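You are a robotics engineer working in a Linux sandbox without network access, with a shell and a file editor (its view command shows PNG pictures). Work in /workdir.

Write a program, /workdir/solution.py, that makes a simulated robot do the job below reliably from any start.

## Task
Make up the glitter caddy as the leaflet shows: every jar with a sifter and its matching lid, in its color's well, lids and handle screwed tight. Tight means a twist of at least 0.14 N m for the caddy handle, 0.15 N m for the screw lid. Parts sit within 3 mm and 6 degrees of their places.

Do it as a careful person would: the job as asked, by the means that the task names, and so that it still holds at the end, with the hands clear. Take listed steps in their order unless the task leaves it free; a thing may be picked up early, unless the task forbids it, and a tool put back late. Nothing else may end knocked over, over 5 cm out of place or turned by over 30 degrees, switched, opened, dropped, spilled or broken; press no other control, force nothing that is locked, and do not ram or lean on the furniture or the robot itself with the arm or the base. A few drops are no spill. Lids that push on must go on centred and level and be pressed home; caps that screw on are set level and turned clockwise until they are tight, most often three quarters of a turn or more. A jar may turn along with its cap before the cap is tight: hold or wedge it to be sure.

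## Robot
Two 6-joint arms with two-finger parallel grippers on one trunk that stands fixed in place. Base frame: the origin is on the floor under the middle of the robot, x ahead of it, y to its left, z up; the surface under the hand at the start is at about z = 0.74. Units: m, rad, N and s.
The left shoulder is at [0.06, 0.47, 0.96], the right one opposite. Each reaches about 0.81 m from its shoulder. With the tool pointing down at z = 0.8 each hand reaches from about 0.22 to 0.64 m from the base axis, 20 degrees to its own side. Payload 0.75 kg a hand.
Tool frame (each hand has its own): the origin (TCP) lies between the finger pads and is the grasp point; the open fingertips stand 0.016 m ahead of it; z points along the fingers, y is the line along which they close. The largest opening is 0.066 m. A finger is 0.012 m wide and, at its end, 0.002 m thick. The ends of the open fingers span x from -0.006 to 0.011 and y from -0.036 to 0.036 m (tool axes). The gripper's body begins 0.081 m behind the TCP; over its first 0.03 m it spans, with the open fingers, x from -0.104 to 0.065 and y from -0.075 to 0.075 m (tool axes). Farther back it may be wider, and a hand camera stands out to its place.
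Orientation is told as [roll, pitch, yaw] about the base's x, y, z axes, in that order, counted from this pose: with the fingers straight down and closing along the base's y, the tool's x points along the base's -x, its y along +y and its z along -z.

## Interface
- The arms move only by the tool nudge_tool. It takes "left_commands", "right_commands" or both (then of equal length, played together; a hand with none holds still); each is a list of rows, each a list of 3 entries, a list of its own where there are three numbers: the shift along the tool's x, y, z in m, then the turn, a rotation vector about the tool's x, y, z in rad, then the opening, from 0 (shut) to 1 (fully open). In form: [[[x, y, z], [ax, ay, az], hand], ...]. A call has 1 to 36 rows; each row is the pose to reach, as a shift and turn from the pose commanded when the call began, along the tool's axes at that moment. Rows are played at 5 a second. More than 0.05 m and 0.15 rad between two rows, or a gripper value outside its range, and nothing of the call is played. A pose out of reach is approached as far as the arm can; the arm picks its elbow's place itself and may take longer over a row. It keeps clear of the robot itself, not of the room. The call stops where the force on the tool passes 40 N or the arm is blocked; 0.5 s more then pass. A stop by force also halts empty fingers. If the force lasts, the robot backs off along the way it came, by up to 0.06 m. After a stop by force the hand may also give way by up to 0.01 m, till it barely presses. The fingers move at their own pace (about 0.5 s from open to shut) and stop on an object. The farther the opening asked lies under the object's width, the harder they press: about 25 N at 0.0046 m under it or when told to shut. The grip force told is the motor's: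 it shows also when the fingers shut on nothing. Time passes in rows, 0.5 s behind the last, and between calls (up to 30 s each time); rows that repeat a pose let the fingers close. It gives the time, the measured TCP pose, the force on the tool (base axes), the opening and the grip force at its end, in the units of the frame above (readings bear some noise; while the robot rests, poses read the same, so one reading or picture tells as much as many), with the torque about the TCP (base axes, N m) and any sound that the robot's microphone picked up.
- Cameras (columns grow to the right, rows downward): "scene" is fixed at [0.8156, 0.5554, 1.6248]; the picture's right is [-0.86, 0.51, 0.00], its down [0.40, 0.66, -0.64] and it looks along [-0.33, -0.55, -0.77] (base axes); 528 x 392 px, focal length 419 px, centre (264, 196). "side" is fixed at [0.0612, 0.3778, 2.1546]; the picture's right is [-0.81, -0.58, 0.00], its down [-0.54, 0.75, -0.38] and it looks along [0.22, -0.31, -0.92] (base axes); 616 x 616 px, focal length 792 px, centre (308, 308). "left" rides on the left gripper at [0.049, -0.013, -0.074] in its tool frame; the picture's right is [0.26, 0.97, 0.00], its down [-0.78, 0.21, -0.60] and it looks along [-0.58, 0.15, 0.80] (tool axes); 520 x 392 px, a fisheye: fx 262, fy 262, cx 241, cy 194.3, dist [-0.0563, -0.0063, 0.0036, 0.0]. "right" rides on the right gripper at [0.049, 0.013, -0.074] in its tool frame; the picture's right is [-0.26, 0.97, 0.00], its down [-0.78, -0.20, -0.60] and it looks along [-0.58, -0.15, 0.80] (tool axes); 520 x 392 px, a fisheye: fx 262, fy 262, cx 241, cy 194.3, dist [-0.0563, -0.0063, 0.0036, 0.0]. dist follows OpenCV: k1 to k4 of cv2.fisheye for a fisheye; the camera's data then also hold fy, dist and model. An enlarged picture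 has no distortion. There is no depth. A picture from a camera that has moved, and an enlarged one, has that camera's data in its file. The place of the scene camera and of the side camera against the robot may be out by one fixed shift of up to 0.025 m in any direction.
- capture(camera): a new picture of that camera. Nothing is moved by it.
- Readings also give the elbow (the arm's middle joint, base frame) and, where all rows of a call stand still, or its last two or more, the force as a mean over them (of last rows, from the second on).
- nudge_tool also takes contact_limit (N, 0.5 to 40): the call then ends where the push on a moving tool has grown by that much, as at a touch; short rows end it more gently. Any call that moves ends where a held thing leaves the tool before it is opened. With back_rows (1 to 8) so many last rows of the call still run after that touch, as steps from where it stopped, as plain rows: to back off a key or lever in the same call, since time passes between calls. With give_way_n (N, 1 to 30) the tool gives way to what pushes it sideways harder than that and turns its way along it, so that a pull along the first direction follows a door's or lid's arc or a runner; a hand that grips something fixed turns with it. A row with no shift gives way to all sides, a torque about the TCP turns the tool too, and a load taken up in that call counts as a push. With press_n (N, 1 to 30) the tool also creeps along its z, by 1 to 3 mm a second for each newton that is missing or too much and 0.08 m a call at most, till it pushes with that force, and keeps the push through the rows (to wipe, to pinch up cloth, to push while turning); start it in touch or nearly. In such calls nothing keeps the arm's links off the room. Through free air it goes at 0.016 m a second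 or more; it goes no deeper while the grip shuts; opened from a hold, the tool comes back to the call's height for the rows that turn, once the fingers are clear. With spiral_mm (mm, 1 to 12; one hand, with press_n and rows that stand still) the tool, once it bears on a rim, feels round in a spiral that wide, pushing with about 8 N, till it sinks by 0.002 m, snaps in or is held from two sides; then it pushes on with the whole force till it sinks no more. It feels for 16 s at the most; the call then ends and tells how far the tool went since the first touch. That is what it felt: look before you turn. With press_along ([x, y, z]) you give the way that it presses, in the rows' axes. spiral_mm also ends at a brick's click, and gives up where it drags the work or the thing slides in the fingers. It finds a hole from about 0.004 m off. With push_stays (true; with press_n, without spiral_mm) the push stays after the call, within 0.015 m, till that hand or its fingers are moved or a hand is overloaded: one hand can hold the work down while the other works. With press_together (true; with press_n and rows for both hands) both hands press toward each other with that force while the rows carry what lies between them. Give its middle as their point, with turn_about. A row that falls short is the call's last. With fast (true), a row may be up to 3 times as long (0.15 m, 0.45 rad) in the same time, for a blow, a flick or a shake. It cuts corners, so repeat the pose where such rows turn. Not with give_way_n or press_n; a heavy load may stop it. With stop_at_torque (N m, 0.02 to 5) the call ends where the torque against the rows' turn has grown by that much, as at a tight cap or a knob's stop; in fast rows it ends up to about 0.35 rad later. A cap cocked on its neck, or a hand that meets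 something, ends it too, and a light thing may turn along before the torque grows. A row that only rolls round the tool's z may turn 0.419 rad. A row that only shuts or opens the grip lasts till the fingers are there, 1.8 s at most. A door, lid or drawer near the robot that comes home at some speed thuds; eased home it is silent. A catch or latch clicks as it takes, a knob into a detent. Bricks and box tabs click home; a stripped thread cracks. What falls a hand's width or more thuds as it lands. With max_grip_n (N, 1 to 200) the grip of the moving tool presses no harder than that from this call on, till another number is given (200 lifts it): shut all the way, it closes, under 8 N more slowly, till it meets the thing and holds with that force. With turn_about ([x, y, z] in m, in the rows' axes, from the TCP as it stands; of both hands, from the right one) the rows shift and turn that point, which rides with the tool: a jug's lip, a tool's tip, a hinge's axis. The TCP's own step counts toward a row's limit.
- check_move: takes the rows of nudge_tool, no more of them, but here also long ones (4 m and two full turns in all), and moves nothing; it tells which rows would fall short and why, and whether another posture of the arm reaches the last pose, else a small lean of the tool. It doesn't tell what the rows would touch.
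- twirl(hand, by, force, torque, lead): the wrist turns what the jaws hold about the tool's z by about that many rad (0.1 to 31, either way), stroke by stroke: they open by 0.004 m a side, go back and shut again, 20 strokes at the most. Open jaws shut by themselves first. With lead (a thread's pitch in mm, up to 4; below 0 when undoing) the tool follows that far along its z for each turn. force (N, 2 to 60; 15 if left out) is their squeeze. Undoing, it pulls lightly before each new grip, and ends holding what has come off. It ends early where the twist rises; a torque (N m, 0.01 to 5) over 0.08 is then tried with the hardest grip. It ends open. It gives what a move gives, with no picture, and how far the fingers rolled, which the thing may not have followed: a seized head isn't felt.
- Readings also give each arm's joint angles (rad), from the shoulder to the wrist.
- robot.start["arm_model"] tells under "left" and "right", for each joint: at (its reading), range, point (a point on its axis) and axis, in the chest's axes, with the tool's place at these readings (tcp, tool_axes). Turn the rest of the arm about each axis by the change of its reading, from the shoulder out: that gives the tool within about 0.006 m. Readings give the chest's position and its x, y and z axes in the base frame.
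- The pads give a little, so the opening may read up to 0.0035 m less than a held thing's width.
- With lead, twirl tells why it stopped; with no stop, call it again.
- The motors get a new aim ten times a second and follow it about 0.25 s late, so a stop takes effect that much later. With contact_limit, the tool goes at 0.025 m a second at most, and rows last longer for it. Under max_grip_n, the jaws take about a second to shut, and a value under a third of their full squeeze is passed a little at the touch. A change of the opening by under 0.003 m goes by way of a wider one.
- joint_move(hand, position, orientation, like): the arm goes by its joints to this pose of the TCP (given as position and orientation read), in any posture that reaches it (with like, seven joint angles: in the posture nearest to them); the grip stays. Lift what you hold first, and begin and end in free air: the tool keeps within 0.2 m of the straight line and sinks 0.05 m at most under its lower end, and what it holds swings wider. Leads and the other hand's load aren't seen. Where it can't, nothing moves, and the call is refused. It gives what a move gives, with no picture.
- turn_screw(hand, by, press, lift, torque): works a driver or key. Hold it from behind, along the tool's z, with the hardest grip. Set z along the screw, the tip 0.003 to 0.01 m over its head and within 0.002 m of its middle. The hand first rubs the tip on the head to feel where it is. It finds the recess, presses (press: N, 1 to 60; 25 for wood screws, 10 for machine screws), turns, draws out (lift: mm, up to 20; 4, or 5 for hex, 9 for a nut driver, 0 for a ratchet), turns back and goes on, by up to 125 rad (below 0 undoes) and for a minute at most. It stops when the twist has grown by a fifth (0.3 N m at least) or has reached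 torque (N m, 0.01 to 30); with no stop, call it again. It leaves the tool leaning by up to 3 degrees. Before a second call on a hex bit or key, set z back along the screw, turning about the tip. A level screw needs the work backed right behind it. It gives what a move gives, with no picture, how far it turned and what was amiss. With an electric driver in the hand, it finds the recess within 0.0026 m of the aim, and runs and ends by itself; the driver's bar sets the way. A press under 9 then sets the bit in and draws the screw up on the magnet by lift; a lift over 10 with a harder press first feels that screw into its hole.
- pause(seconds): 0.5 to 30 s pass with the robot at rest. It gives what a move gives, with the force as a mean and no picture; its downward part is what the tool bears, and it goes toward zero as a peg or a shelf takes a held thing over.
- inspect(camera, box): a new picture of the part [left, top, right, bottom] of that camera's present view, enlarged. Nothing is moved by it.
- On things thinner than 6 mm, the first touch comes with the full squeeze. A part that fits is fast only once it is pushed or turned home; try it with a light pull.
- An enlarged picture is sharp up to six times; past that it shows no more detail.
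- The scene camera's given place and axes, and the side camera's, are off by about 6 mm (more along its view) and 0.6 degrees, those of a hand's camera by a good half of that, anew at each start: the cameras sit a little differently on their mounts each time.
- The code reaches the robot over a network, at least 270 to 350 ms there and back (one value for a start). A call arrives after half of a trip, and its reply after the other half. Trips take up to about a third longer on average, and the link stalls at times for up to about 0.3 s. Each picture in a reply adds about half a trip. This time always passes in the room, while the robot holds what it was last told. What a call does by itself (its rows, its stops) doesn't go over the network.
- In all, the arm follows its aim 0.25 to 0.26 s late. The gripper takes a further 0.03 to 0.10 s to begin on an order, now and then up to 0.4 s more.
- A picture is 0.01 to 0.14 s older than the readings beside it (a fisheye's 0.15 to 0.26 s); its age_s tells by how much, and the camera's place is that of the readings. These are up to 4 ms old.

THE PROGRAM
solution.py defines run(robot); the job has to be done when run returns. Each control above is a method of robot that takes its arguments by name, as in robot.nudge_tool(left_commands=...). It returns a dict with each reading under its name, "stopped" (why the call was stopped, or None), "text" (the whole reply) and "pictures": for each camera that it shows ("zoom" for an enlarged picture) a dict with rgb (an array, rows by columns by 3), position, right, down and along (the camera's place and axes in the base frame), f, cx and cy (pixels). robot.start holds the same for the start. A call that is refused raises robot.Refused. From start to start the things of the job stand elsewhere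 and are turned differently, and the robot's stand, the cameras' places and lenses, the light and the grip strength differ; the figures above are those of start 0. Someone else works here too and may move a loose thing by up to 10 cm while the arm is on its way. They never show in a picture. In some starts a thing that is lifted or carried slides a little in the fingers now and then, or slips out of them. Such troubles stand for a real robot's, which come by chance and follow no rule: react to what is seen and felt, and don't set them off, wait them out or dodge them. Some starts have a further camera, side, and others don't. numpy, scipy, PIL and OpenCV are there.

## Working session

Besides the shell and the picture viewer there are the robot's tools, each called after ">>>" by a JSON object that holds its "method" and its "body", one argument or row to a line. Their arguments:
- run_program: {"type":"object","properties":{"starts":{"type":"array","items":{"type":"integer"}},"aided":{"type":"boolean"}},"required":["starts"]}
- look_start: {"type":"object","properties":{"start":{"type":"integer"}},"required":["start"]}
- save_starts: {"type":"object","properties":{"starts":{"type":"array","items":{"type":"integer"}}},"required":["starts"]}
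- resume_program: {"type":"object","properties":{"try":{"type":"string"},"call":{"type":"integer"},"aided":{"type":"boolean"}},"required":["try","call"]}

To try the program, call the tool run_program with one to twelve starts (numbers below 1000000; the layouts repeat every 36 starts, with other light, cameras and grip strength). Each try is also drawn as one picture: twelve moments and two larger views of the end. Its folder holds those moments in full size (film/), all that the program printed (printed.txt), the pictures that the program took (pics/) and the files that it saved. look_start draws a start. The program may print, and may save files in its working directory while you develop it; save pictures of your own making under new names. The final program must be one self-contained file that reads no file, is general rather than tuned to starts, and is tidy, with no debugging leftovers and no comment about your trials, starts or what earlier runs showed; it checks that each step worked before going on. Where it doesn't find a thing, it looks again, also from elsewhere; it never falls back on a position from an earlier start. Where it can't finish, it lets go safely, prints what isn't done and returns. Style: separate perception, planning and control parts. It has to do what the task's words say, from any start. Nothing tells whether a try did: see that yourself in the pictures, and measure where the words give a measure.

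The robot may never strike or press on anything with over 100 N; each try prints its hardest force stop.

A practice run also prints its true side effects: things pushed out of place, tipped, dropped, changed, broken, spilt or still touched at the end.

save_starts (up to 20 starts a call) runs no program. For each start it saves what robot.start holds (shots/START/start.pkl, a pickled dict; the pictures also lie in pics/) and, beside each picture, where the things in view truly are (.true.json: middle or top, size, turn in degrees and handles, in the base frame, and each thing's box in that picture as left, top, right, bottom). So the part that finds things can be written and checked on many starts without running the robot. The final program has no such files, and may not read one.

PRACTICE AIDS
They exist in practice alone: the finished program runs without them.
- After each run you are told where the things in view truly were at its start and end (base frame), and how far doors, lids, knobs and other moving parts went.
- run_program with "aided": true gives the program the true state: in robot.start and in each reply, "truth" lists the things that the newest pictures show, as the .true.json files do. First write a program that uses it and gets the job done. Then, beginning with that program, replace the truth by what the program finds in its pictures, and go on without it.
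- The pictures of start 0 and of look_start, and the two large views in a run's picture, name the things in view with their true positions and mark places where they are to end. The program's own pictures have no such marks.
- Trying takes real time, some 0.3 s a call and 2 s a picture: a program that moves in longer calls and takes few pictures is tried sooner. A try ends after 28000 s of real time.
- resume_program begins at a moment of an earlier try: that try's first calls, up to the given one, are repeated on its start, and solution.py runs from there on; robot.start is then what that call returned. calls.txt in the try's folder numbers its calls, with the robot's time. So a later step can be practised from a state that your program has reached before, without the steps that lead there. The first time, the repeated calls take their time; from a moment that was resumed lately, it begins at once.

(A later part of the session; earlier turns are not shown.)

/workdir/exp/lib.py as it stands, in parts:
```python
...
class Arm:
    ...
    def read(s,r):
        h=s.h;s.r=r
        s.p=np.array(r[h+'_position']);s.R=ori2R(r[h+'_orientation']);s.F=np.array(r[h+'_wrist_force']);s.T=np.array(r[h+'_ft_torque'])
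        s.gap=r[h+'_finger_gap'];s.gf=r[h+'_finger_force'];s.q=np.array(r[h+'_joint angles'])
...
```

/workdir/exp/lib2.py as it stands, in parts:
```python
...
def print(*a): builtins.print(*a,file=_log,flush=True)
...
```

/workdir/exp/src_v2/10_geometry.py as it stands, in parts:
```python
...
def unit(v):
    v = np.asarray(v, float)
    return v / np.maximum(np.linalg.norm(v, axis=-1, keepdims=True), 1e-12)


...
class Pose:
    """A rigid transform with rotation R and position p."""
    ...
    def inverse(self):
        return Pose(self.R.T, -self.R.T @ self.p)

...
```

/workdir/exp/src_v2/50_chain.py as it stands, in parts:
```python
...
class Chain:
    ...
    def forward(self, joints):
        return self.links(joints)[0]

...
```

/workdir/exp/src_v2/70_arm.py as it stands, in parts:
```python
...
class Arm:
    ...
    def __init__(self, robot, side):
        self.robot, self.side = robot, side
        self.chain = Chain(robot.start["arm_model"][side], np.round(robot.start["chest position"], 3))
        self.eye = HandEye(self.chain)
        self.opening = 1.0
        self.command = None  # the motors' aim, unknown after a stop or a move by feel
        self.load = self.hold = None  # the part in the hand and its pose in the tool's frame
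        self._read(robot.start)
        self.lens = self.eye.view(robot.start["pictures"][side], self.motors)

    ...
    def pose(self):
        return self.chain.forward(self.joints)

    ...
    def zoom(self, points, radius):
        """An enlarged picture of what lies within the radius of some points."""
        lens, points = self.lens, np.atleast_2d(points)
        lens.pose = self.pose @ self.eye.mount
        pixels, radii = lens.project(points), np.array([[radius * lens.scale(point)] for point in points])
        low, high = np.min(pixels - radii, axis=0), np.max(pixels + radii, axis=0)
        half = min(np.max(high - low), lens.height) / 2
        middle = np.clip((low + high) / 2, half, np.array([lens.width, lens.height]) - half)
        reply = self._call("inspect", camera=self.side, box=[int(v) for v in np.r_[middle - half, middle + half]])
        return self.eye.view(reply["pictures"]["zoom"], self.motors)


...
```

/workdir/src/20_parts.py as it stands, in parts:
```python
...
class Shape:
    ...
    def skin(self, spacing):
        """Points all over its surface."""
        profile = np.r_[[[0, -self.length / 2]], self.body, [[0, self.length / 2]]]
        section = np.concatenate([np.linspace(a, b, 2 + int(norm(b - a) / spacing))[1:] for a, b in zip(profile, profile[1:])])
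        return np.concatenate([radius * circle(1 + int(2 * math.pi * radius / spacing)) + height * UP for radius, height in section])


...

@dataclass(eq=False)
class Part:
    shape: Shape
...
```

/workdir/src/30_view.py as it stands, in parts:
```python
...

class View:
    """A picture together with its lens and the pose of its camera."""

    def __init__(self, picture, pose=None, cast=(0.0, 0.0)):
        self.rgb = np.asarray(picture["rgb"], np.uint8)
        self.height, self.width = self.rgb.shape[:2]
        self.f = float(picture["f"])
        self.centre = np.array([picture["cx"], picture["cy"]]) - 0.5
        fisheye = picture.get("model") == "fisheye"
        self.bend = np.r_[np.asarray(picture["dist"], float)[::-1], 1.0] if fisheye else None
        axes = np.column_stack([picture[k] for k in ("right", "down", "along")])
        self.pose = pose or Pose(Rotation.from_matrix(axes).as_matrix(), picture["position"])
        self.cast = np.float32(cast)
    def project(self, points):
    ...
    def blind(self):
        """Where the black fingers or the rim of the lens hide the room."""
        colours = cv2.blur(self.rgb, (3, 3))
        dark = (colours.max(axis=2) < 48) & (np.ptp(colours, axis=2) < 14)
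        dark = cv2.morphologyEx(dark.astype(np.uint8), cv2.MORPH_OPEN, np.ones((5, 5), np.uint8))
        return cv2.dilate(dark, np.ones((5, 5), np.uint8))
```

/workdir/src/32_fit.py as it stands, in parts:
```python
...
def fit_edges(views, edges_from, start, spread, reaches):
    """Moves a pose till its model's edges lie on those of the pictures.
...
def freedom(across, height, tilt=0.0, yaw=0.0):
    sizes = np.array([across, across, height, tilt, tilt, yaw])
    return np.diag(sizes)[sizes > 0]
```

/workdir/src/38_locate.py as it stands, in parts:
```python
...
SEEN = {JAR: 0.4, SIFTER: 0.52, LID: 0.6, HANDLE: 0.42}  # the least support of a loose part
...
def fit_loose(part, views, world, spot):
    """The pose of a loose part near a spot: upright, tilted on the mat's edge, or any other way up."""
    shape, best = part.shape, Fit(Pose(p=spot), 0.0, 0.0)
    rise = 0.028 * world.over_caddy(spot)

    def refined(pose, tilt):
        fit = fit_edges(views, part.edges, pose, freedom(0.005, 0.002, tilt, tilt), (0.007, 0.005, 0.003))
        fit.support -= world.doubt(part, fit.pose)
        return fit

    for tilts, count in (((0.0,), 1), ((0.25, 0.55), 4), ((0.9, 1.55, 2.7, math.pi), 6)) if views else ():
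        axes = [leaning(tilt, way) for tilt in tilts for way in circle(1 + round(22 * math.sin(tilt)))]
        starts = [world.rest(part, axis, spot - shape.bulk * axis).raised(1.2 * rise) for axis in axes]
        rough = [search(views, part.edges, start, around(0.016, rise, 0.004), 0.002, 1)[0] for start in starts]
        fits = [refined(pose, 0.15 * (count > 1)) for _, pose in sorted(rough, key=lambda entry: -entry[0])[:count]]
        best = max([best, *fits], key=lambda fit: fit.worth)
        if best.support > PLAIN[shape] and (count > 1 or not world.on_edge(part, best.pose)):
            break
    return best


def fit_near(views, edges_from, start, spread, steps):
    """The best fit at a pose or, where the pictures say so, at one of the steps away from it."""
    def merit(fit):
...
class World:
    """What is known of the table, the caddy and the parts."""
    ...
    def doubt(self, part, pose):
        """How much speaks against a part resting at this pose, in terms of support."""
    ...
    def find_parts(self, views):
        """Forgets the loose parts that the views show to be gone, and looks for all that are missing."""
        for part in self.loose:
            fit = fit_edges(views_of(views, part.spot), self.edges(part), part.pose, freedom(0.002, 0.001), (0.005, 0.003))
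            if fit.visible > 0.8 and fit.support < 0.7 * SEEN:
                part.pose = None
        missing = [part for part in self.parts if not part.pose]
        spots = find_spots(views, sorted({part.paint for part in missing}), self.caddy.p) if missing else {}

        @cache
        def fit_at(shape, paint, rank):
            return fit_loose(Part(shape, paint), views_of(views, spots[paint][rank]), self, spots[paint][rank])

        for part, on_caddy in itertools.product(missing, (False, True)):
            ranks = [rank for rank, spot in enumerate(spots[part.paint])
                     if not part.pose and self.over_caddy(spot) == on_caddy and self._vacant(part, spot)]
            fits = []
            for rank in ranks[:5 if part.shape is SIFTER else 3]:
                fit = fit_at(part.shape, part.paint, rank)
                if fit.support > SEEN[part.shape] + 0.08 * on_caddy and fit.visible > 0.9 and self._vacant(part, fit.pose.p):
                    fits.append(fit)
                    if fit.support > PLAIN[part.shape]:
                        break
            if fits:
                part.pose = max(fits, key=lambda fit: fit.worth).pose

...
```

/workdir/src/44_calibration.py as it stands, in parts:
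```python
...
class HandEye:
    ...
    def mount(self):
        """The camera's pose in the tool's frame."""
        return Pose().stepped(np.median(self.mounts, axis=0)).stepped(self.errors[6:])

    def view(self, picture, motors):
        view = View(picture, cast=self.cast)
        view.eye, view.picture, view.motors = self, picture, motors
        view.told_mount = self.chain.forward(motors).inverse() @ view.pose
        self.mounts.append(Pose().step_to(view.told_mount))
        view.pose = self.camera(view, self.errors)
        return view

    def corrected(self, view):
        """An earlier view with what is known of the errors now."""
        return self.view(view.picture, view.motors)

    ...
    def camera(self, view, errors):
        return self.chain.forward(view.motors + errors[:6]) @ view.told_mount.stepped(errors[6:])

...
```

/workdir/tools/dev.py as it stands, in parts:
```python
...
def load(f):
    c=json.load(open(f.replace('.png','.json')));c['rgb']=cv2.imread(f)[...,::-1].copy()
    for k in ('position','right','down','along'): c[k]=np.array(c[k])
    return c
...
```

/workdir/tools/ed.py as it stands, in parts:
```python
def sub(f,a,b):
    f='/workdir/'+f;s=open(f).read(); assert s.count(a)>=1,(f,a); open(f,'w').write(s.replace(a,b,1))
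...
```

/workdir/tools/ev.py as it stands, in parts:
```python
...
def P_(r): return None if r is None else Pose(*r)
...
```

```bash
cd /workdir && cat tools/spy.py tools/ev.py tools/ed.py tools/last.py tools/sv.py tools/bs.py tools/cases.py tools/bench.py
```

```text
# ---------------- development wrapper (not part of the solution) ----------------
import builtins, pickle, time, traceback
np.set_printoptions(precision=1, suppress=True, linewidth=200)
_log = open('log.txt', 'w'); _events = []; _moves = []
def log(*a): builtins.print(*a, file=_log, flush=True)
def _ps(P): return 'None' if P is None else '%s ax%s' % (np.round(P.p * 1000, 1), np.round(np.degrees(np.arcsin(np.clip(P.z[:2], -1, 1))), 1) if abs(P.z[2]) > .8 else np.round(P.z * 10, 1))
class Spy:
    def __init__(s, robot): s.rb = robot; s.start = robot.start; s.Refused = robot.Refused; s.truth = robot.start.get('truth'); s.n = 0; s.t = 0
    def __getattr__(s, name):
        def f(**k):
            s.n += 1
            try: r = getattr(s.rb, name)(**k)
            except s.Refused as e: log(' #%d REFUSED' % s.n, name, e); raise
            if r.get('truth'): s.truth = r['truth']
            h = k.get('hand') or ('left' if 'left_commands' in k else 'right' if 'right_commands' in k else None)
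            o = {a[:5]: round(b, 2) for a, b in k.items() if a not in ('left_commands', 'right_commands', 'position', 'orientation', 'like', 'hand', 'camera', 'box')}
            if h and h + '_position' in r:
                s.t = r['time_s']
                ex = [l[:150] for l in r['text'].split('\n') if not l.startswith(('left_', 'right_', 'chest', 'time_s', 'left joints', 'right joints', 'stopped'))]
                a = _job.hands.arms[h]; m = a.chain.inverse(Pose(Rotation.from_euler('xyz', r[h + '_orientation']).as_matrix() @ TOOL_DOWN, r[h + '_position']))
                _moves.append((s.n, h, name, len(k.get(h + '_commands', [])), a.motors, a.command, m, bool(o), a.load and a.load.shape.name, [f.name for f in traceback.extract_stack() if f.name != 'g'][-7:-3]))
                log('  #%d' % s.n, name[:5], h[0], len(k.get(h + '_commands', [])), o or '', 't%.0f' % r['time_s'], np.round(a.chain.forward(m + a.eye.offsets).p * 1000, 1), 'q6 %.2f' % m[5], 'F', np.round(r[h + '_wrist_force']).astype(int), 'Tz %.2f' % r[h + '_ft_torque'][2], 'gap %.1f/%.0f' % (r[h + '_finger_gap'] * 1000, r[h + '_finger_force']), (r['stopped'] or '')[:130], ex or '')
            return r
        return f
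def _true(shape, p):
    if not _spy.truth or p is None: return ''
    c = [t for t in _spy.truth if shape in t['name']]
    if not c: return ''
    t = min(c, key=lambda t: norm(_G[0] @ np.array(t['centre']) - p))
    if shape == 'lid' and norm(_G[0] @ np.array(t['centre']) - p) > .04: return ''
    return 'TRUE d%s tilt %s yaw %s' % (np.round((_G[0] @ np.array(t['centre']) - p) * 1000, 1), t['tilt'], t['yaw'])
def _true_caddy():
    b = [t for t in _spy.truth if 'base' in t['name']][0]; R0 = rotation([0, 0, np.radians(b['yaw'] + 90)]); return Pose(R0, np.array(b['centre']) + [0, 0, .005] - .0059 * R0[:, 0])
_G = [Pose()]
def _wrap(owner, name, before=None, after=None):
    f = owner[name] if isinstance(owner, dict) else getattr(owner, name)
    def g(*a, **k):
        if before: before(*a, **k)
        r = f(*a, **k)
        if after: after(r, *a, **k)
        return r
    if isinstance(owner, dict): owner[name] = g
    else: setattr(owner, name, g)
def _raw(P): return None if P is None else (P.R, P.p)
def _zoomed(v, arm, *a):
    W = _job.world
    _events.append(dict(n=_spy.n, who=[f.name for f in traceback.extract_stack() if f.name not in ('g', '_zoomed')][-3:], cam=_raw(v.pose), cast=v.cast, tool=_raw(arm.pose), side=arm.side, motors=v.motors, load=W.parts.index(arm.load) if arm.load else None, hold=_raw(arm.hold), caddy=_raw(W.caddy), parts=[(_raw(p.pose), p.placed, p.well) for p in W.parts], truth=_spy.truth, G=_raw(_G[0]), gap=arm.gap))
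    log('  #%d zoom' % _spy.n, _events[-1]['who'][-2:])
def _calibrated(r, eyes, S):
    log('CAL', _ps(r[0]), 'misses', np.array(r[1]) * 1000, *[e.errors * np.r_[[57.3] * 6, [1000] * 3, [57.3] * 3] for e in eyes])
def _stock(r, s, views):
    W = _job.world
    if _spy.truth:
        A, B = [], []
        for p in W.loose:
            c = [np.array(t['centre']) for t in _spy.truth if p.shape.name in t['name'] and norm(t['centre'] - p.pose.p) < .02]
            if c and p.shape is not HANDLE: A.append(c[0]); B.append(p.pose.p)
        if len(A) > 5:
            A, B = np.array(A), np.array(B); a, b = A - A.mean(0), B - B.mean(0)
            R = rotation(UP * math.atan2(np.sum(np.cross(a, b)[:, 2]), np.sum(a[:, :2] * b[:, :2]))); _G[0] = Pose(R, level(B.mean(0) - R @ A.mean(0)))
    for p in W.parts:
        if not p.placed: log('STOCK', p.paint, p.shape.name, _ps(p.pose), _true(p.shape.name, p.pose and p.pose.p))
    pickle.dump(dict(clutter=np.float16(W.clutter), margin=np.float16(W.mat.margin)), open('map%d.pkl' % _spy.n, 'wb'))
_last = [None]
def _near(r, *a): _last[0] = r
def _sup(): return 'sup %.2f vis %.2f' % (_last[0].support, _last[0].visible)
_wrap(Arm, 'zoom', after=_zoomed)
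_wrap(globals(), 'calibrate', after=_calibrated)
_wrap(globals(), 'fit_near', after=_near)
_wrap(Scout, '_take_stock', after=_stock)
_wrap(Scout, 'look_round', after=lambda r, s, a, p: [log('ROUND', q.paint, q.shape.name, _ps(q.pose), _true(q.shape.name, q.pose and q.pose.p)) for q in s.world.parts if not q.placed and (not q.pose or norm(q.pose.p - p) < .15)])
_wrap(Scout, 'spot', after=lambda r, s, a, p: log(' spot', r, _sup(), _ps(p.pose), _true(p.shape.name, p.pose and p.pose.p)))
_wrap(Scout, 'check_hold', after=lambda r, s, a, *v: log(' hold', _sup(), 'grip pt', np.round(a.hold @ (UP * a.load.shape.grip) * 1000, 1), 'ax', np.degrees([math.atan2(-a.hold.z[0], -a.hold.z[2]), a.hold.z[1]]), _ps(a.load.pose), _true(a.load.shape.name, a.load.pose.p)))
_wrap(World, 'move_caddy', before=lambda w, P: log(' caddy', _sup() if _last[0] else '', 'step', w.caddy.step_to(P)[[0, 1, 2, 5]] * [1e3, 1e3, 1e3, 57.3], 'TRUE d%s' % (P.step_to(_G[0] @ _true_caddy())[[0, 1, 2, 5]] * [1e3, 1e3, 1e3, 57.3]) if _spy.truth else ''))
_wrap(Scout, 'centre', after=lambda r, s, v, p, *w: log(' centre', p.shape.name, _sup(), 'off seat', (p.pose.p - s.world.seat(p).p) * 1000, _true(p.shape.name, p.pose.p)))
_wrap(Scout, 'measure', after=lambda r, s, v, p: log(' measure', p.shape.name, _sup(), _ps(r), _true(p.shape.name, p.pose.p)))
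_wrap(Arm, 'line_up', after=lambda r, a, P, way, tol, point=PAD: log(' lined', (a.pose @ point - P @ point) * 1000))
_wrap(Handler, 'pick', before=lambda h, a, p, T: log('PICK t%.0f' % _spy.t, p.paint, p, _ps(p.pose), T.side, 'cost %.1f slant %.0f' % (T.cost, np.degrees(T.slant)), 'seat' if T.seats else _ps(T.goal)))
_wrap(Handler, 'insert', after=lambda r, h, a: log(' inserted', (a.load.pose.p - h.world.seat(a.load).p) * 1000, _true(a.load.shape.name, a.load.pose.p)))
_wrap(Handler, 'drag_caddy', before=lambda h, s: log('DRAG', s * 1000))
_setbacks = []
def _sb(s, *a): Exception.__init__(s, *a); _setbacks.append(a[0]); log('SETBACK #%d' % _spy.n, *a, _sup() if _last[0] else '')
Setback.__init__ = _sb
def _made(r, j, robot):
    global _job; _job = j
_wrap(Job, '__init__', after=_made)
_run = run
def run(robot):
    global _spy; _spy = Spy(robot); t = time.process_time()
    try: _run(_spy)
    except Exception: log(traceback.format_exc()); builtins.print(traceback.format_exc()[-500:])
    pickle.dump(_events, open('events.pkl', 'wb')); pickle.dump(_moves, open('moves.pkl', 'wb'))
    builtins.print('done %d/16, calls %d, pictures %d, cpu %.0f s, setbacks %d' % (sum(p.done for p in _job.world.parts), _spy.n, len(_events), time.process_time() - t, len(_setbacks)))
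exec(open('/workdir/tools/data.py').read())
def P_(r): return None if r is None else Pose(*r)
def events(run):
    d=glob.glob('/workdir/runs/'+run)[0];E=pickle.load(open(d+'/events.pkl','rb'))
    fs=sorted([f for f in glob.glob(d+'/pics/*_zoom.png')],key=lambda f:int(os.path.basename(f).split('_')[0]))
    byn={int(os.path.basename(f).split('_')[0]):f for f in fs}
    if len(fs)==len(E):
        for e,f in zip(E,fs): e['file']=f
    else: print('pictures',len(fs),'events',len(E))
    return E
def state(e):
    v=View(load(e['file']),P_(e['cam']),e['cast']);W=World();W.caddy=P_(e['caddy'])
    for p,(r,pl,w) in zip(W.parts,e['parts']): p.pose,p.placed,p.well=P_(r),pl,w
    return v,W
def sub(f,a,b):
    f='/workdir/'+f;s=open(f).read(); assert s.count(a)>=1,(f,a); open(f,'w').write(s.replace(a,b,1))
def between(f,a,b,new):
    f='/workdir/'+f;s=open(f).read();i=s.index(a);j=s.index(b,i+1) if b else len(s);open(f,'w').write(s[:i]+new+s[j:])
exec(open('/workdir/tools/ev.py').read())
E=events(sys.argv[1]);lo,hi=int(sys.argv[2]),int(sys.argv[3]);size=int(sys.argv[4]) if len(sys.argv)>4 else 380;ims=[]
for e in E:
    if lo<=e['n']<=hi:
        v,W=state(e);im=(255*(bgr(v,size/520)/255)**.75).astype(np.uint8);cv2.putText(im,'%d %s'%(e['n'],e['who'][-1]),(2,12),0,.45,(0,255,255));ims.append(im)
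mont(ims,'view/a.png',min(len(ims),1530//size))
exec(open('/workdir/tools/ev.py').read())
import re
def survey(run):
    """calibrated views of the first survey, the caddy, and the truth"""
    d=glob.glob('/workdir/runs/'+run)[0];s=int(d.split('start')[-1]);cf=d+'/survey.pkl'
    if not os.path.exists(cf):
        fs=sorted(glob.glob(d+'/pics/*_zoom.png'),key=lambda f:int(os.path.basename(f).split('_')[0]))
        L=open(d+'/log.txt').read().split('\nCAL')[0];who=re.findall(r"zoom \['(\w+)'",L);fs=fs[:len(who)]
        S=pickle.load(open('/workdir/shots/%d/start.pkl'%s,'rb'))
        eyes={k:HandEye(Chain(S['arm_model'][k],np.round(S['chest position'],3))) for k in SIDES}
        k=[i for i,w in enumerate(who) if w=='sweep'][6];V=[]
        for i,f in enumerate(fs):
            side=SIDES[i>=k];eye=eyes[side];c=load(f)
            tool=Pose(Rotation.from_euler('xyz',S[side+'_orientation']).as_matrix()@TOOL_DOWN,S[side+'_position'])
            mount=tool.inverse()@View(S['pictures'][side]).pose
            V.append(eye.view(c,eye.chain.inverse(View(c).pose@mount.inverse())))
        for eye in eyes.values(): eye.balance([v for v,w in zip(V,who) if w=='sweep' and v.eye is eye])
        V=[v.eye.corrected(v) for v in V];G=[]
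        for v,w in zip(V,who):
            if w!='sweep':
                fit=find_caddy(v)
                if fit.support>.55 and fit.visible>.7: G.append((v,v.pose.inverse()@fit.pose))
        caddy,miss=calibrate(list(eyes.values()),G);V=[v.eye.corrected(v) for v in V];print(run,np.max(miss))
        T={}
        for f in sorted(glob.glob('/workdir/shots/%d/pics/*.true.json'%s)):
            t=json.load(open(f));t=t if isinstance(t,list) else t['things']
            for o in t: T[tuple(o['centre'])]=o
        pickle.dump(([(f,(v.pose.R,v.pose.p),v.cast,w) for f,v,w in zip(fs,V,who)],(caddy.R,caddy.p),list(T.values())),open(cf,'wb'))
    V,caddy,T=pickle.load(open(cf,'rb'))
    return [View(load(f),Pose(*p),c) for f,p,c,w in V if w=='sweep'],Pose(*caddy),T
SURVEYS=['025_start%d'%s for s in (0,3,4,5,6,8,11,12,14,15,16)]+['024_start1']+['023_start%d'%s for s in (2,7,9,10,18,23)]
"""survey benchmark"""
exec(open('/workdir/tools/sv.py').read())
cv2.setNumThreads(1)
_fl=fit_loose;LOG=[]
def fit_loose(part,views,world,spot):
    f=_fl(part,views,world,spot);LOG.append((part,f));return f
def one(run):
    V,caddy,T=survey(run);W=World();W.caddy=caddy;t=time.process_time();W.mat=Mat(V);LOG.clear();W.find_parts(V);t=time.process_time()-t
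    A,B=[],[]
    for p in W.loose:
        c=[np.array(o['centre']) for o in T if p.shape.name in o['name'] and norm(o['centre']-p.pose.p)<.025]
        if c and p.shape is not HANDLE: A.append(c[0]);B.append(p.pose.p)
    A,B=np.array(A),np.array(B);a,b=A-A.mean(0),B-B.mean(0);R=rotation(UP*math.atan2(np.sum(np.cross(a,b)[:,2]),np.sum(a[:,:2]*b[:,:2])));G=Pose(R,level(B.mean(0)-R@A.mean(0)))
    T=[dict(o,centre=G@np.array(o['centre'])) for o in T];d=0
    out=[];sup={}
    for p in W.parts:
        if not p.pose: out.append('MISSING %s %s'%(p.paint,p.shape.name));continue
        f=[f for _,f in LOG if f.pose is p.pose][0];sup.setdefault(p.shape.name[0],[]).append(f.support)
        o=min([o for o in T if p.shape.name in o['name']],key=lambda o:norm(o['centre']+d-p.pose.p));e=(o['centre']+d-p.pose.p)*1000;tilt=np.degrees(angle_between(p.pose.z,UP))
        if p.shape is LID and p.paint=='purple' and norm(e)>30: continue
        if norm(e[:2])>3.5 or abs(e[2])>6 or abs(tilt-o['tilt'])>5: out.append('%s %s e%s tilt %.0f/%d s%.2f'%(p.paint,p.shape.name,np.round(e),tilt,o['tilt'],f.support))
    neg=[(round(f.support,2),q.paint,q.shape.name) for q,f in LOG if f.visible>.9 and not any(p.pose and p.shape is q.shape and norm(p.pose.p-f.pose.p)<.03 for p in W.parts)]
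    print(run,'%.0fs'%t,len(LOG),' '.join('%s%.2f-%.2f'%(k,min(v),np.median(v)) for k,v in sup.items()),'neg',sorted(neg)[-1:],*out,flush=True)
    return V,W,T
if len(sys.argv)>1:
    for r in (SURVEYS[int(sys.argv[1])::2] if sys.argv[1].isdigit() else sys.argv[1:]): one(r)
"""collects (picture, state, part, true pose) cases from aided runs"""
exec(open('/workdir/tools/sv.py').read())
def true_of(e,W,part,near):
    T=ident(e['truth']);G=P_(e['G'])
    c=[t for s,p,t in T if s is part.shape]
    if not c: return None
    t=min(c,key=lambda t:norm(G@np.array(t['centre'])-near));return dict(t,p=G@np.array(t['centre']))
def cases(runs,kinds=('spot','hold','peep','seated'),shapes=None):
    for run in runs:
        E=events(run);last=None
        for i,e in enumerate(E):
            if e['load'] is not None: last=e['load']
            kind={'spot':'spot','check_hold':'hold','_bring_over':'peep','_accept':'seated','_take_anew':'seated'}.get(e['who'][-1])
            if kind not in kinds or not e['truth'] or 'file' not in e: continue
            W=World()
            for p,(r,pl,w) in zip(W.parts,e['parts']): p.pose,p.placed,p.well=P_(r),pl,w
            tool=P_(e['tool'])
            part=W.parts[last] if kind!='spot' else min(W.loose,key=lambda p:norm(p.spot-tool@[0,0,.07]))
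            if shapes and part.shape not in shapes or part.pose is None: continue
            t=true_of(e,W,part,part.pose.p)
            if t is None or norm(t['p']-part.pose.p)>.04: continue
            v,_=state(e);W.caddy=P_(e['caddy'])
            yield dict(run=run,n=e['n'],kind=kind,view=v,W=W,part=part,true=t,tool=tool,hold=P_(e['hold']),e=e)
FULL=['022_start18','022_start7']+['023_start%d'%s for s in (7,9,10,18,23)]
"""near fits from disturbed starts: error at the part's foot, support when there and when not"""
exec(open('/workdir/tools/cases.py').read())
import collections
cv2.setNumThreads(1)
def edges_of(c):
    W,p=c['W'],c['part']
    return p.edges if c['kind'] in('hold','peep') else W.edges(p)
def reference(c):
    p=c['part'];ax=UP if c['true']['tilt']<=1 else p.pose.z
    if p.shape is HANDLE and c['kind']!='spot': ax=-c['tool'].z
    if abs(np.degrees(angle_between(ax,UP))-c['true']['tilt'])>4: return None
    P=c['true']['p'];W=c['W']
    if c['kind'] in('peep','seated') and norm(level(P-W.caddy.p))<.14:
        b=[t for t in c['e']['truth'] if 'base' in t['name']][0];R0=rotation([0,0,np.radians(b['yaw']+90)]);T=P_(c['e']['G'])@Pose(R0,np.array(b['centre'])+[0,0,.005]-.0059*R0[:,0])
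        f=fit_edges([c['view']],unhidden(ring_edges,W.caddy,W.covers(W.caddy.p)),W.caddy,freedom(.003,.003,0,.04),(.005,.003,.002))
        P=(f.pose@T.inverse())@P
    return max((fit_edges([c['view']],edges_of(c),Pose.along(ax,P+dz*UP),freedom(.0008,.001,.015),(.003,.002)) for dz in(-.002,0,.002)),key=lambda f:f.support)
def run_case(c,rng,absent=False):
    p,v,ref=c['part'],c['view'],c['ref'].pose
    if c['kind'] in('hold','peep'):
        T=c['tool'];st=ref.turned_about(T@PAD,rotation(T.R[:,1]*rng.uniform(-.15,.15))).shifted(T.R@[rng.uniform(-.006,.006),0,rng.uniform(-.006,.003)])
        return fit_held(p,v,T,T.inverse()@st)
    d=np.r_[rng.uniform(-.003,.003,2),rng.uniform(-.002,.002)]
    if absent: d=d+rng.uniform(.02,.06)*heading(rng.uniform(0,6.3))
    st=Pose(rotation(np.r_[rng.normal(0,.02,2),0])@ref.R,ref.p+d)
    return fit_near([v],edges_of(c),st,freedom(.003,.0015,.03,.03),around(.008,.002))
def bench(C,show=True):
    R=collections.defaultdict(list);rng=np.random.default_rng(1)
    for c in C:
        f=run_case(c,rng);foot=-UP*c['part'].shape.length/2
        err=norm(level(f.pose@foot-c['ref'].pose@foot))*1000
        neg=run_case(c,rng,True).support if c['kind'] in('spot','seated') else 0
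        R[c['part'].shape.name,c['kind']].append((err,f.support,neg,c['run'][:3]+'_'+c['run'][9:]+'#%d'%c['n']));c['fit']=f
        c['view'].__dict__.pop('levels',None)
    for k,r in sorted(R.items()) if show else ():
        a=np.array([x[:3] for x in r]);print(k,len(r),'err50/90 %.1f %.1f'%tuple(np.percentile(a[:,0],[50,90])),'sup',np.percentile(a[:,1],[0,10,50]),'neg',np.percentile(a[:,2],[90,100]),' '.join('%s:%.1f/%.2f'%(x[3],x[0],x[1]) for x in r if x[0]>1.6))
    return R
def gather(runs,**k):
    C=[]
    for c in cases(runs,**k):
        c['ref']=reference(c);c['view'].__dict__.pop('levels',None);c['W'].clutter=None
        if c['ref']: C.append(c)
    return C
if len(sys.argv)>1:
    C=gather(FULL);t=time.process_time();bench(C);print(len(C),time.process_time()-t)
```

```bash
cd /workdir && cat tools/data.py tools/dev.py && python - <<'EOF'
exec(open('tools/ed.py').read())
sub('src/30_view.py','''class View:
    """A picture together with its lens and the pose of its camera."""

    def __init__(self, picture, pose=None, cast=(0.0, 0.0)):''','''class View:
    """A picture together with its lens and the pose of its camera."""

    def __init__(self, picture, pose=None, cast=(0.0, 0.0)):
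        self.fingers = ()  # their skins, where they stand before the camera''')
sub('src/30_view.py','''        return cv2.dilate(dark, np.ones((5, 5), np.uint8))''','''        for skin in self.fingers:
            ahead = skin[unit(skin - self.pose.p) @ self.pose.z > 0.1]
            cv2.fillConvexPoly(dark, cv2.convexHull(np.int32(self.project(ahead))), 1)
        return cv2.dilate(dark, np.ones((5, 5), np.uint8))''')
sub('src/20_parts.py','''@dataclass(eq=False)
class Part:''','''def finger_skins(gap):
    """Points on each of the two fingers, in the tool's frame."""
    z = np.array([16.5, 10, 3, -5, -14, -24, -38, -46, -55])
    back, front, thickness = (np.interp(-z, [-16.5, 38, 55], sizes) for sizes in ([-5, -22, -26], [6, 24, 27], [2.5, 22, 22]))
    return np.array([np.concatenate([np.c_[x, side * (gap * 500 + depth * thickness), z]
                                     for x in (back, (back + front) / 2, front) for depth in (0, 1)]) for side in (-1, 1)]) / 1000


@dataclass(eq=False)
class Part:''')
sub('src/44_calibration.py','''    def view(self, picture, motors):
        view = View(picture, cast=self.cast)
        view.eye, view.picture, view.motors = self, picture, motors
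''','''    def view(self, picture, motors, gap):
        view = View(picture, cast=self.cast)
        view.eye, view.picture, view.motors, view.gap = self, picture, motors, gap
        view.fingers = self.chain.forward(motors + self.offsets) @ finger_skins(gap)
''')
sub('src/44_calibration.py','self.view(view.picture, view.motors)','self.view(view.picture, view.motors, view.gap)')
sub('src/70_arm.py','robot.start["pictures"][side], self.motors)','robot.start["pictures"][side], self.motors, self.gap)')
sub('src/70_arm.py','reply["pictures"]["zoom"], self.motors)','reply["pictures"]["zoom"], self.motors, self.gap)')
sub('tools/ev.py',"W=World();W.caddy","v.fingers=P_(e['tool'])@finger_skins(e['gap']);W=World();W.caddy")
sub('tools/sv.py',"eye.chain.inverse(View(c).pose@mount.inverse())))","eye.chain.inverse(View(c).pose@mount.inverse()),.066))")
sub('tools/sv.py',"(f,(v.pose.R,v.pose.p),v.cast,w) for","(f,(v.pose.R,v.pose.p),v.cast,w,v.fingers) for")
sub('tools/sv.py',"    return [View(load(f),Pose(*p),c) for f,p,c,w in V if w=='sweep'],Pose(*caddy),T","""    def mk(f,p,c,g): v=View(load(f),Pose(*p),c);v.fingers=g;return v
    return [mk(f,p,c,g) for f,p,c,w,g in V if w=='sweep'],Pose(*caddy),T""")
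sub('tools/sv.py',"print(run,np.max(miss))","print(run,len(G),np.round(np.max(miss)*1000,1))")
sub('src/38_locate.py','0.7 * SEEN:','0.7 * SEEN[part.shape]:')
EOF
rm runs/*/survey.pkl; (python tools/bs.py 0 > /tmp/a0 2>&1 & python tools/bs.py 1 > /tmp/a1 2>&1; wait; cat /tmp/a0 /tmp/a1)
```

```text
exec(open('/workdir/tools/dev.py').read())
def dataset(s,run='021'):
    d='/workdir/runs/%s_start%d'%(run,s);D=pickle.load(open(d+'/data.pkl','rb'))
    fs=sorted(glob.glob(d+'/pics/*.png'));fs=[f for f in fs if '/000_' not in f]
    fs=fs[len(fs)-len(D):]
    for e,f in zip(D,fs):
        c=load(f);assert norm(c['position']-e['told'])<1e-3,(f,c['position'],e['told'])
        e['pic']=c;e['view']=View(c,Pose(e['R'],e['p']));e['file']=f
    return D
import time
from functools import partial
def balance(D):
    for a in (0,1):
        idx=[i for i,d in enumerate(D) if d['tag']=='survey'];k=idx[4];part=D[:k] if a==0 else D[k:];o=[]
        for d in part:
            if d['tag']=='survey':
                A,B=d['view'].chroma;v=d['view'];m=(np.abs(A+.08)<.08)&(np.abs(B+.06)<.12)&(v.rgb.min(2)>80)&(v.rgb.max(2)<190)
                if m.sum()>9000:o.append((np.median(A[m]),np.median(B[m])))
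        c=np.median(o,0)-MAT_CHROMA
        for d in part: d['view'].cast=np.float32(c)
def ident(truth):
    out=[];nj=nl=0
    for t in truth:
        n=t['name']
        if 'jar' in n: out.append((JAR,COLOURS[nj],t));nj+=1
        elif 'lid' in n: out.append((LID,COLOURS[nl],t));nl+=1
        elif n=='sifter': out.append((SIFTER,'white',t))
        elif 'handle' in n: out.append((HANDLE,'brown',t))
    return out
def crop(v,shape,paint,pose,size=300,txt='',r=None,edges=None):
    r=r or (.065 if shape is HANDLE else .04);c=v.project(pose.p);h=r*v.scale(pose.p);s=size/2/h
    M=np.array([[s,0,size/2-s*c[0]],[0,s,size/2-s*c[1]]]);im=cv2.warpAffine(v.rgb[...,::-1].copy(),M,(size,size),flags=cv2.INTER_CUBIC)
    im=(255*(im/255)**.7).astype(np.uint8)
    for e in (edges or partial(shape_edges,shape,paint))(pose.inverse()@v.pose.p):
        for u in v.project(pose@e.points)@M[:,:2].T+M[:,2]:
            if np.abs(u).max()<3000: cv2.circle(im,tuple((u*8).astype(int)),6,(0,0,255) if e.paint else (0,255,255),-1,cv2.LINE_AA,3)
    cv2.putText(im,txt,(2,12),0,.42,(255,255,255));return im
def worldmap(W,extra=()):
    H=W.heights();im=np.zeros(Grid.SHAPE+(3,),np.uint8);im[:]=(120,170,200);im[W.mat.margin>0]=(150,140,130)
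    m=W.clutter>0;im[m]=cv2.applyColorMap(np.uint8(np.clip((W.clutter-.745)/.2,0,1)*255),cv2.COLORMAP_JET)[m]
    im[H>.75]=(255,255,255);im=cv2.resize(im,None,fx=1.5,fy=1.5,interpolation=cv2.INTER_NEAREST);im=im[::-1,::-1].copy()
    def px(p): i,j=Grid.index(np.array(p));return (int((479-j)*1.5),int((269-i)*1.5))
    for p in W.parts:
        if p.pose: cv2.putText(im,p.paint[:2]+p.shape.name[0].upper(),tuple(np.add(px(p.pose.p),(-11,4))),0,.38,(0,0,0))
    for p in extra: cv2.circle(im,px(p),2,(0,0,255),-1)
    return im
import sys,glob,json,pickle,os
sys.path.insert(0,'/workdir/tools')
for _f in sorted(glob.glob('/workdir/src/*.py')): exec(compile(open(_f).read(),_f,'exec'))
from mont import mont
np.set_printoptions(precision=2,suppress=True,linewidth=200)
def load(f):
    c=json.load(open(f.replace('.png','.json')));c['rgb']=cv2.imread(f)[...,::-1].copy()
    for k in ('position','right','down','along'): c[k]=np.array(c[k])
    return c
def dots(im,uv,col=(0,0,255),s=1,r=1):
    for u,v in uv:
        if np.isfinite(u+v) and abs(u)<5000 and abs(v)<5000: cv2.circle(im,(int(((u+.5)*s-.5)*8),int(((v+.5)*s-.5)*8)),r*6,col,-1,cv2.LINE_AA,3)
    return im
def bgr(v,s=1): return cv2.resize(v.rgb[...,::-1].astype(np.uint8),None,fx=s,fy=s,interpolation=cv2.INTER_CUBIC)
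025_start0 12 0.6
025_start0 8s 20 l0.81-0.82 j0.62-0.66 s0.62-0.71 h0.56-0.56 neg [(np.float64(0.39), 'white', 'sifter')] blue lid e[-2. -1. -0.] tilt 10/0 s0.82
025_start4 12 0.5
025_start4 13s 22 l0.82-0.87 j0.56-0.65 s0.74-0.75 h0.50-0.50 neg [(np.float64(0.48), 'blue', 'lid')] purple jar e[ 1. -1.  1.] tilt 6/12 s0.61 white sifter e[ 0.  1. -0.] tilt 16/22 s0.74
025_start6 12 0.6
025_start6 9s 20 l0.82-0.87 j0.46-0.62 s0.74-0.83 h0.67-0.67 neg [(np.float64(0.45), 'green', 'lid')] gold jar e[-1.  1.  3.] tilt 7/0 s0.46
025_start11 12 0.4
025_start11 5s 16 l0.83-0.88 j0.65-0.74 s0.75-0.86 h0.65-0.65 neg [] blue jar e[-0.  1. -2.] tilt 7/0 s0.79
025_start14 12 0.7
025_start14 6s 18 l0.83-0.89 j0.60-0.75 s0.78-0.82 h0.69-0.69 neg [(np.float64(0.59), 'green', 'lid')] blue jar e[ 1. -1. -2.] tilt 6/0 s0.75
025_start16 12 0.9
025_start16 10s 20 l0.74-0.87 j0.53-0.68 s0.77-0.84 h0.64-0.64 neg [(np.float64(0.47), 'gold', 'lid')] white sifter e[-0.  0. -3.] tilt 9/4 s0.89
023_start2 12 0.7
023_start2 17s 23 l0.82-0.83 j0.53-0.67 s0.74-0.81 h0.54-0.54 neg [(np.float64(0.54), 'blue', 'lid')] green jar e[-2.  0. -3.] tilt 16/0 s0.56 white sifter e[ 1.  0. -3.] tilt 31/22 s0.74
023_start9 11 0.9
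023_start9 6s 16 l0.81-0.85 j0.51-0.69 s0.78-0.81 h0.67-0.67 neg []
023_start18 11 0.7
023_start18 5s 17 l0.83-0.88 j0.63-0.67 s0.76-0.87 h0.62-0.62 neg [(np.float64(0.52), 'blue', 'lid')]
025_start3 12 0.6
025_start3 12s 19 l0.68-0.86 j0.44-0.65 s0.68-0.81 h0.51-0.51 neg [(np.float64(0.47), 'purple', 'lid')]
025_start5 12 0.5
025_start5 8s 17 l0.80-0.87 j0.52-0.74 s0.75-0.81 h0.71-0.71 neg [] white sifter e[ 0.  0. -1.] tilt 16/27 s0.75
025_start8 12 0.6
025_start8 5s 17 l0.78-0.84 j0.62-0.64 s0.73-0.82 h0.70-0.70 neg [(np.float64(0.48), 'green', 'lid')] gold lid e[ 1.  1. -1.] tilt 24/17 s0.87
025_start12 12 0.7
025_start12 13s 22 l0.82-0.87 j0.53-0.66 s0.64-0.72 h0.58-0.58 neg [(np.float64(0.36), 'white', 'sifter')] gold lid e[ 0. -1. -2.] tilt 17/11 s0.82 green jar e[ 3. -1.  0.] tilt 4/19 s0.61 blue jar e[-1.  2. -4.] tilt 11/0 s0.53 white sifter e[ 0.  0. -2.] tilt 9/0 s0.76 white sifter e[-0. -1. -4.] tilt 40/23 s0.64
025_start15 12 0.6
025_start15 9s 19 l0.84-0.87 j0.44-0.73 s0.81-0.81 h0.71-0.71 neg [(np.float64(0.5), 'blue', 'lid')] white sifter e[0. 1. 1.] tilt 11/20 s0.81 white sifter e[-0.  0.  1.] tilt 15/23 s0.89
024_start1 12 0.8
024_start1 7s 16 l0.76-0.79 j0.54-0.63 s0.69-0.81 h0.59-0.59 neg [] white sifter e[ 0. -1. -1.] tilt 30/24 s0.88
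023_start7 12 0.5
023_start7 11s 24 l0.73-0.80 j0.60-0.65 s0.55-0.73 h0.68-0.68 neg [(np.float64(0.49), 'gold', 'lid')] green lid e[-0.  1. -5.] tilt 8/0 s0.76
023_start10 12 0.6
023_start10 11s 20 l0.84-0.88 j0.55-0.75 s0.80-0.85 h0.57-0.57 neg [(np.float64(0.45), 'pink', 'lid')] gold jar e[ 1.  0. -3.] tilt 6/0 s0.67
023_start23 12 0.4
023_start23 10s 19 l0.78-0.87 j0.59-0.69 s0.77-0.80 h0.59-0.59 neg [(np.float64(0.48), 'green', 'lid')]
```

```bash
cd /workdir && cp src/38_locate.py /tmp/38.bak && python - <<'EOF'
exec(open('tools/ed.py').read())
sub('src/38_locate.py','''            break
    return best


def fit_near''','''            break
    if len(views) > 1 and best.length:
        each = [fit_edges([view], part.edges, best.pose, freedom(0.002, 0.0005, 0.03), (0.004, 0.003)) for view in views]
        best.support = sum(fit.support * fit.length for fit in each) / max(sum(fit.length for fit in each), 1e-6) - world.doubt(part, best.pose)
    return best


def fit_near''')
EOF
(python tools/bs.py 0 > /tmp/a0 2>&1 & python tools/bs.py 1 > /tmp/a1 2>&1; wait; cat /tmp/a0 /tmp/a1 | sed 's/np.float64//' | cut -c1-120)
```

```text
025_start0 8s 20 l0.86-0.87 j0.67-0.74 s0.65-0.76 h0.59-0.59 neg [((0.41), 'white', 'sifter')] blue lid e[-2. -1. -0.] t
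025_start4 13s 23 l0.83-0.88 j0.57-0.65 s0.75-0.77 h0.52-0.52 neg [((0.61), 'purple', 'jar')] purple jar e[ 1. -1.  1.] 
025_start6 9s 20 l0.86-0.89 j0.49-0.69 s0.83-0.88 h0.75-0.75 neg [((0.46), 'green', 'lid')] gold jar e[-1.  1.  3.] tilt
025_start11 6s 16 l0.85-0.90 j0.70-0.76 s0.80-0.86 h0.68-0.68 neg [] blue jar e[-0.  1. -2.] tilt 7/0 s0.79
025_start14 7s 18 l0.84-0.91 j0.62-0.73 s0.81-0.86 h0.77-0.77 neg [((0.61), 'green', 'lid')] blue jar e[ 1. -1. -2.] til
025_start16 9s 18 l0.77-0.88 j0.59-0.69 s0.80-0.85 h0.72-0.72 neg [((0.49), 'blue', 'lid')] white sifter e[-0.  0. -3.] 
023_start2 14s 21 l0.85-0.88 j0.52-0.70 s0.76-0.83 h0.61-0.61 neg [((0.55), 'blue', 'lid')] green jar e[-2.  0. -3.] til
023_start9 6s 16 l0.87-0.90 j0.53-0.72 s0.84-0.93 h0.72-0.72 neg []
023_start18 6s 17 l0.85-0.89 j0.64-0.68 s0.76-0.88 h0.69-0.69 neg [((0.53), 'blue', 'lid')]
025_start3 10s 17 l0.70-0.89 j0.45-0.69 s0.77-0.83 h0.57-0.57 neg [((0.48), 'purple', 'lid')]
025_start5 8s 17 l0.85-0.90 j0.54-0.76 s0.79-0.89 h0.77-0.77 neg [] white sifter e[ 0.  0. -1.] tilt 16/27 s0.79
025_start8 6s 17 l0.88-0.88 j0.67-0.70 s0.86-0.88 h0.78-0.78 neg [((0.5), 'green', 'lid')] gold lid e[ 1.  1. -1.] tilt 
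025_start12 12s 20 l0.88-0.91 j0.53-0.68 s0.70-0.88 h0.75-0.75 neg [((0.37), 'blue', 'jar')] gold lid e[ 0. -1. -2.] til
025_start15 9s 19 l0.89-0.91 j0.43-0.72 s0.83-0.90 h0.77-0.77 neg [((0.52), 'blue', 'lid')] white sifter e[0. 1. 1.] til
024_start1 8s 16 l0.85-0.89 j0.62-0.70 s0.77-0.88 h0.77-0.77 neg [] white sifter e[ 0. -1. -1.] tilt 30/24 s0.88
023_start7 10s 22 l0.80-0.90 j0.63-0.69 s0.60-0.78 h0.74-0.74 neg [((0.43), 'purple', 'jar')] green lid e[-0.  1. -5.] t
023_start10 11s 20 l0.89-0.91 j0.57-0.79 s0.82-0.89 h0.62-0.62 neg [((0.52), 'pink', 'lid')] gold jar e[ 1.  0. -3.] til
023_start23 8s 17 l0.81-0.88 j0.61-0.74 s0.81-0.87 h0.60-0.60 neg [((0.51), 'green', 'lid')]
```

```bash
cd /workdir && cp /tmp/38.bak src/38_locate.py && python tools/bench.py x 2>&1 | cut -c1-260; grep -h " centre" runs/023*/log.txt | awk '{print $2,$4}' | sort | awk '{a[$1]=a[$1]" "$2} END{for(k in a) print k,a[k]}' | cut -c1-300; ls runs/023_start18; cat runs/023_start18/printed.txt | head -20
```

```text
Traceback (most recent call last):
  File "/workdir/tools/bench.py", line 45, in <module>
    C=gather(FULL);t=time.process_time();bench(C);print(len(C),time.process_time()-t)
                                         ~~~~~^^^
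  File "/workdir/tools/bench.py", line 30, in bench
    f=run_case(c,rng);foot=-UP*c['part'].shape.length/2
  File "/workdir/tools/bench.py", line 26, in run_case
    return fit_near([v],edges_of(c),st,freedom(.003,.0015,.03,.03),around(.008,.002))
  File "/workdir/src/38_locate.py", line 45, in fit_near
    starts = [start] + [fit.pose for fit in search(views, edges_from, start, steps, 0.0006, 4)]
                        ^^^^^^^^
AttributeError: 'tuple' object has no attribute 'pose'
jar  0.20 0.23 0.27 0.27 0.32 0.35 0.38 0.44 0.46 0.53 0.54 0.57 0.57 0.61 0.61 0.61
sifter  0.72 0.80 0.82 0.84 0.86 0.86 0.87 0.88 0.88 0.92 0.94
calls.txt
events.pkl
film
film.png
log.txt
map50.pkl
moves.pkl
pics
printed.txt
solution.py
survey.pkl
Stopped: too many tries with the handle.
done 15/16, calls 589, pictures 127, cpu 55 s, setbacks 7
```

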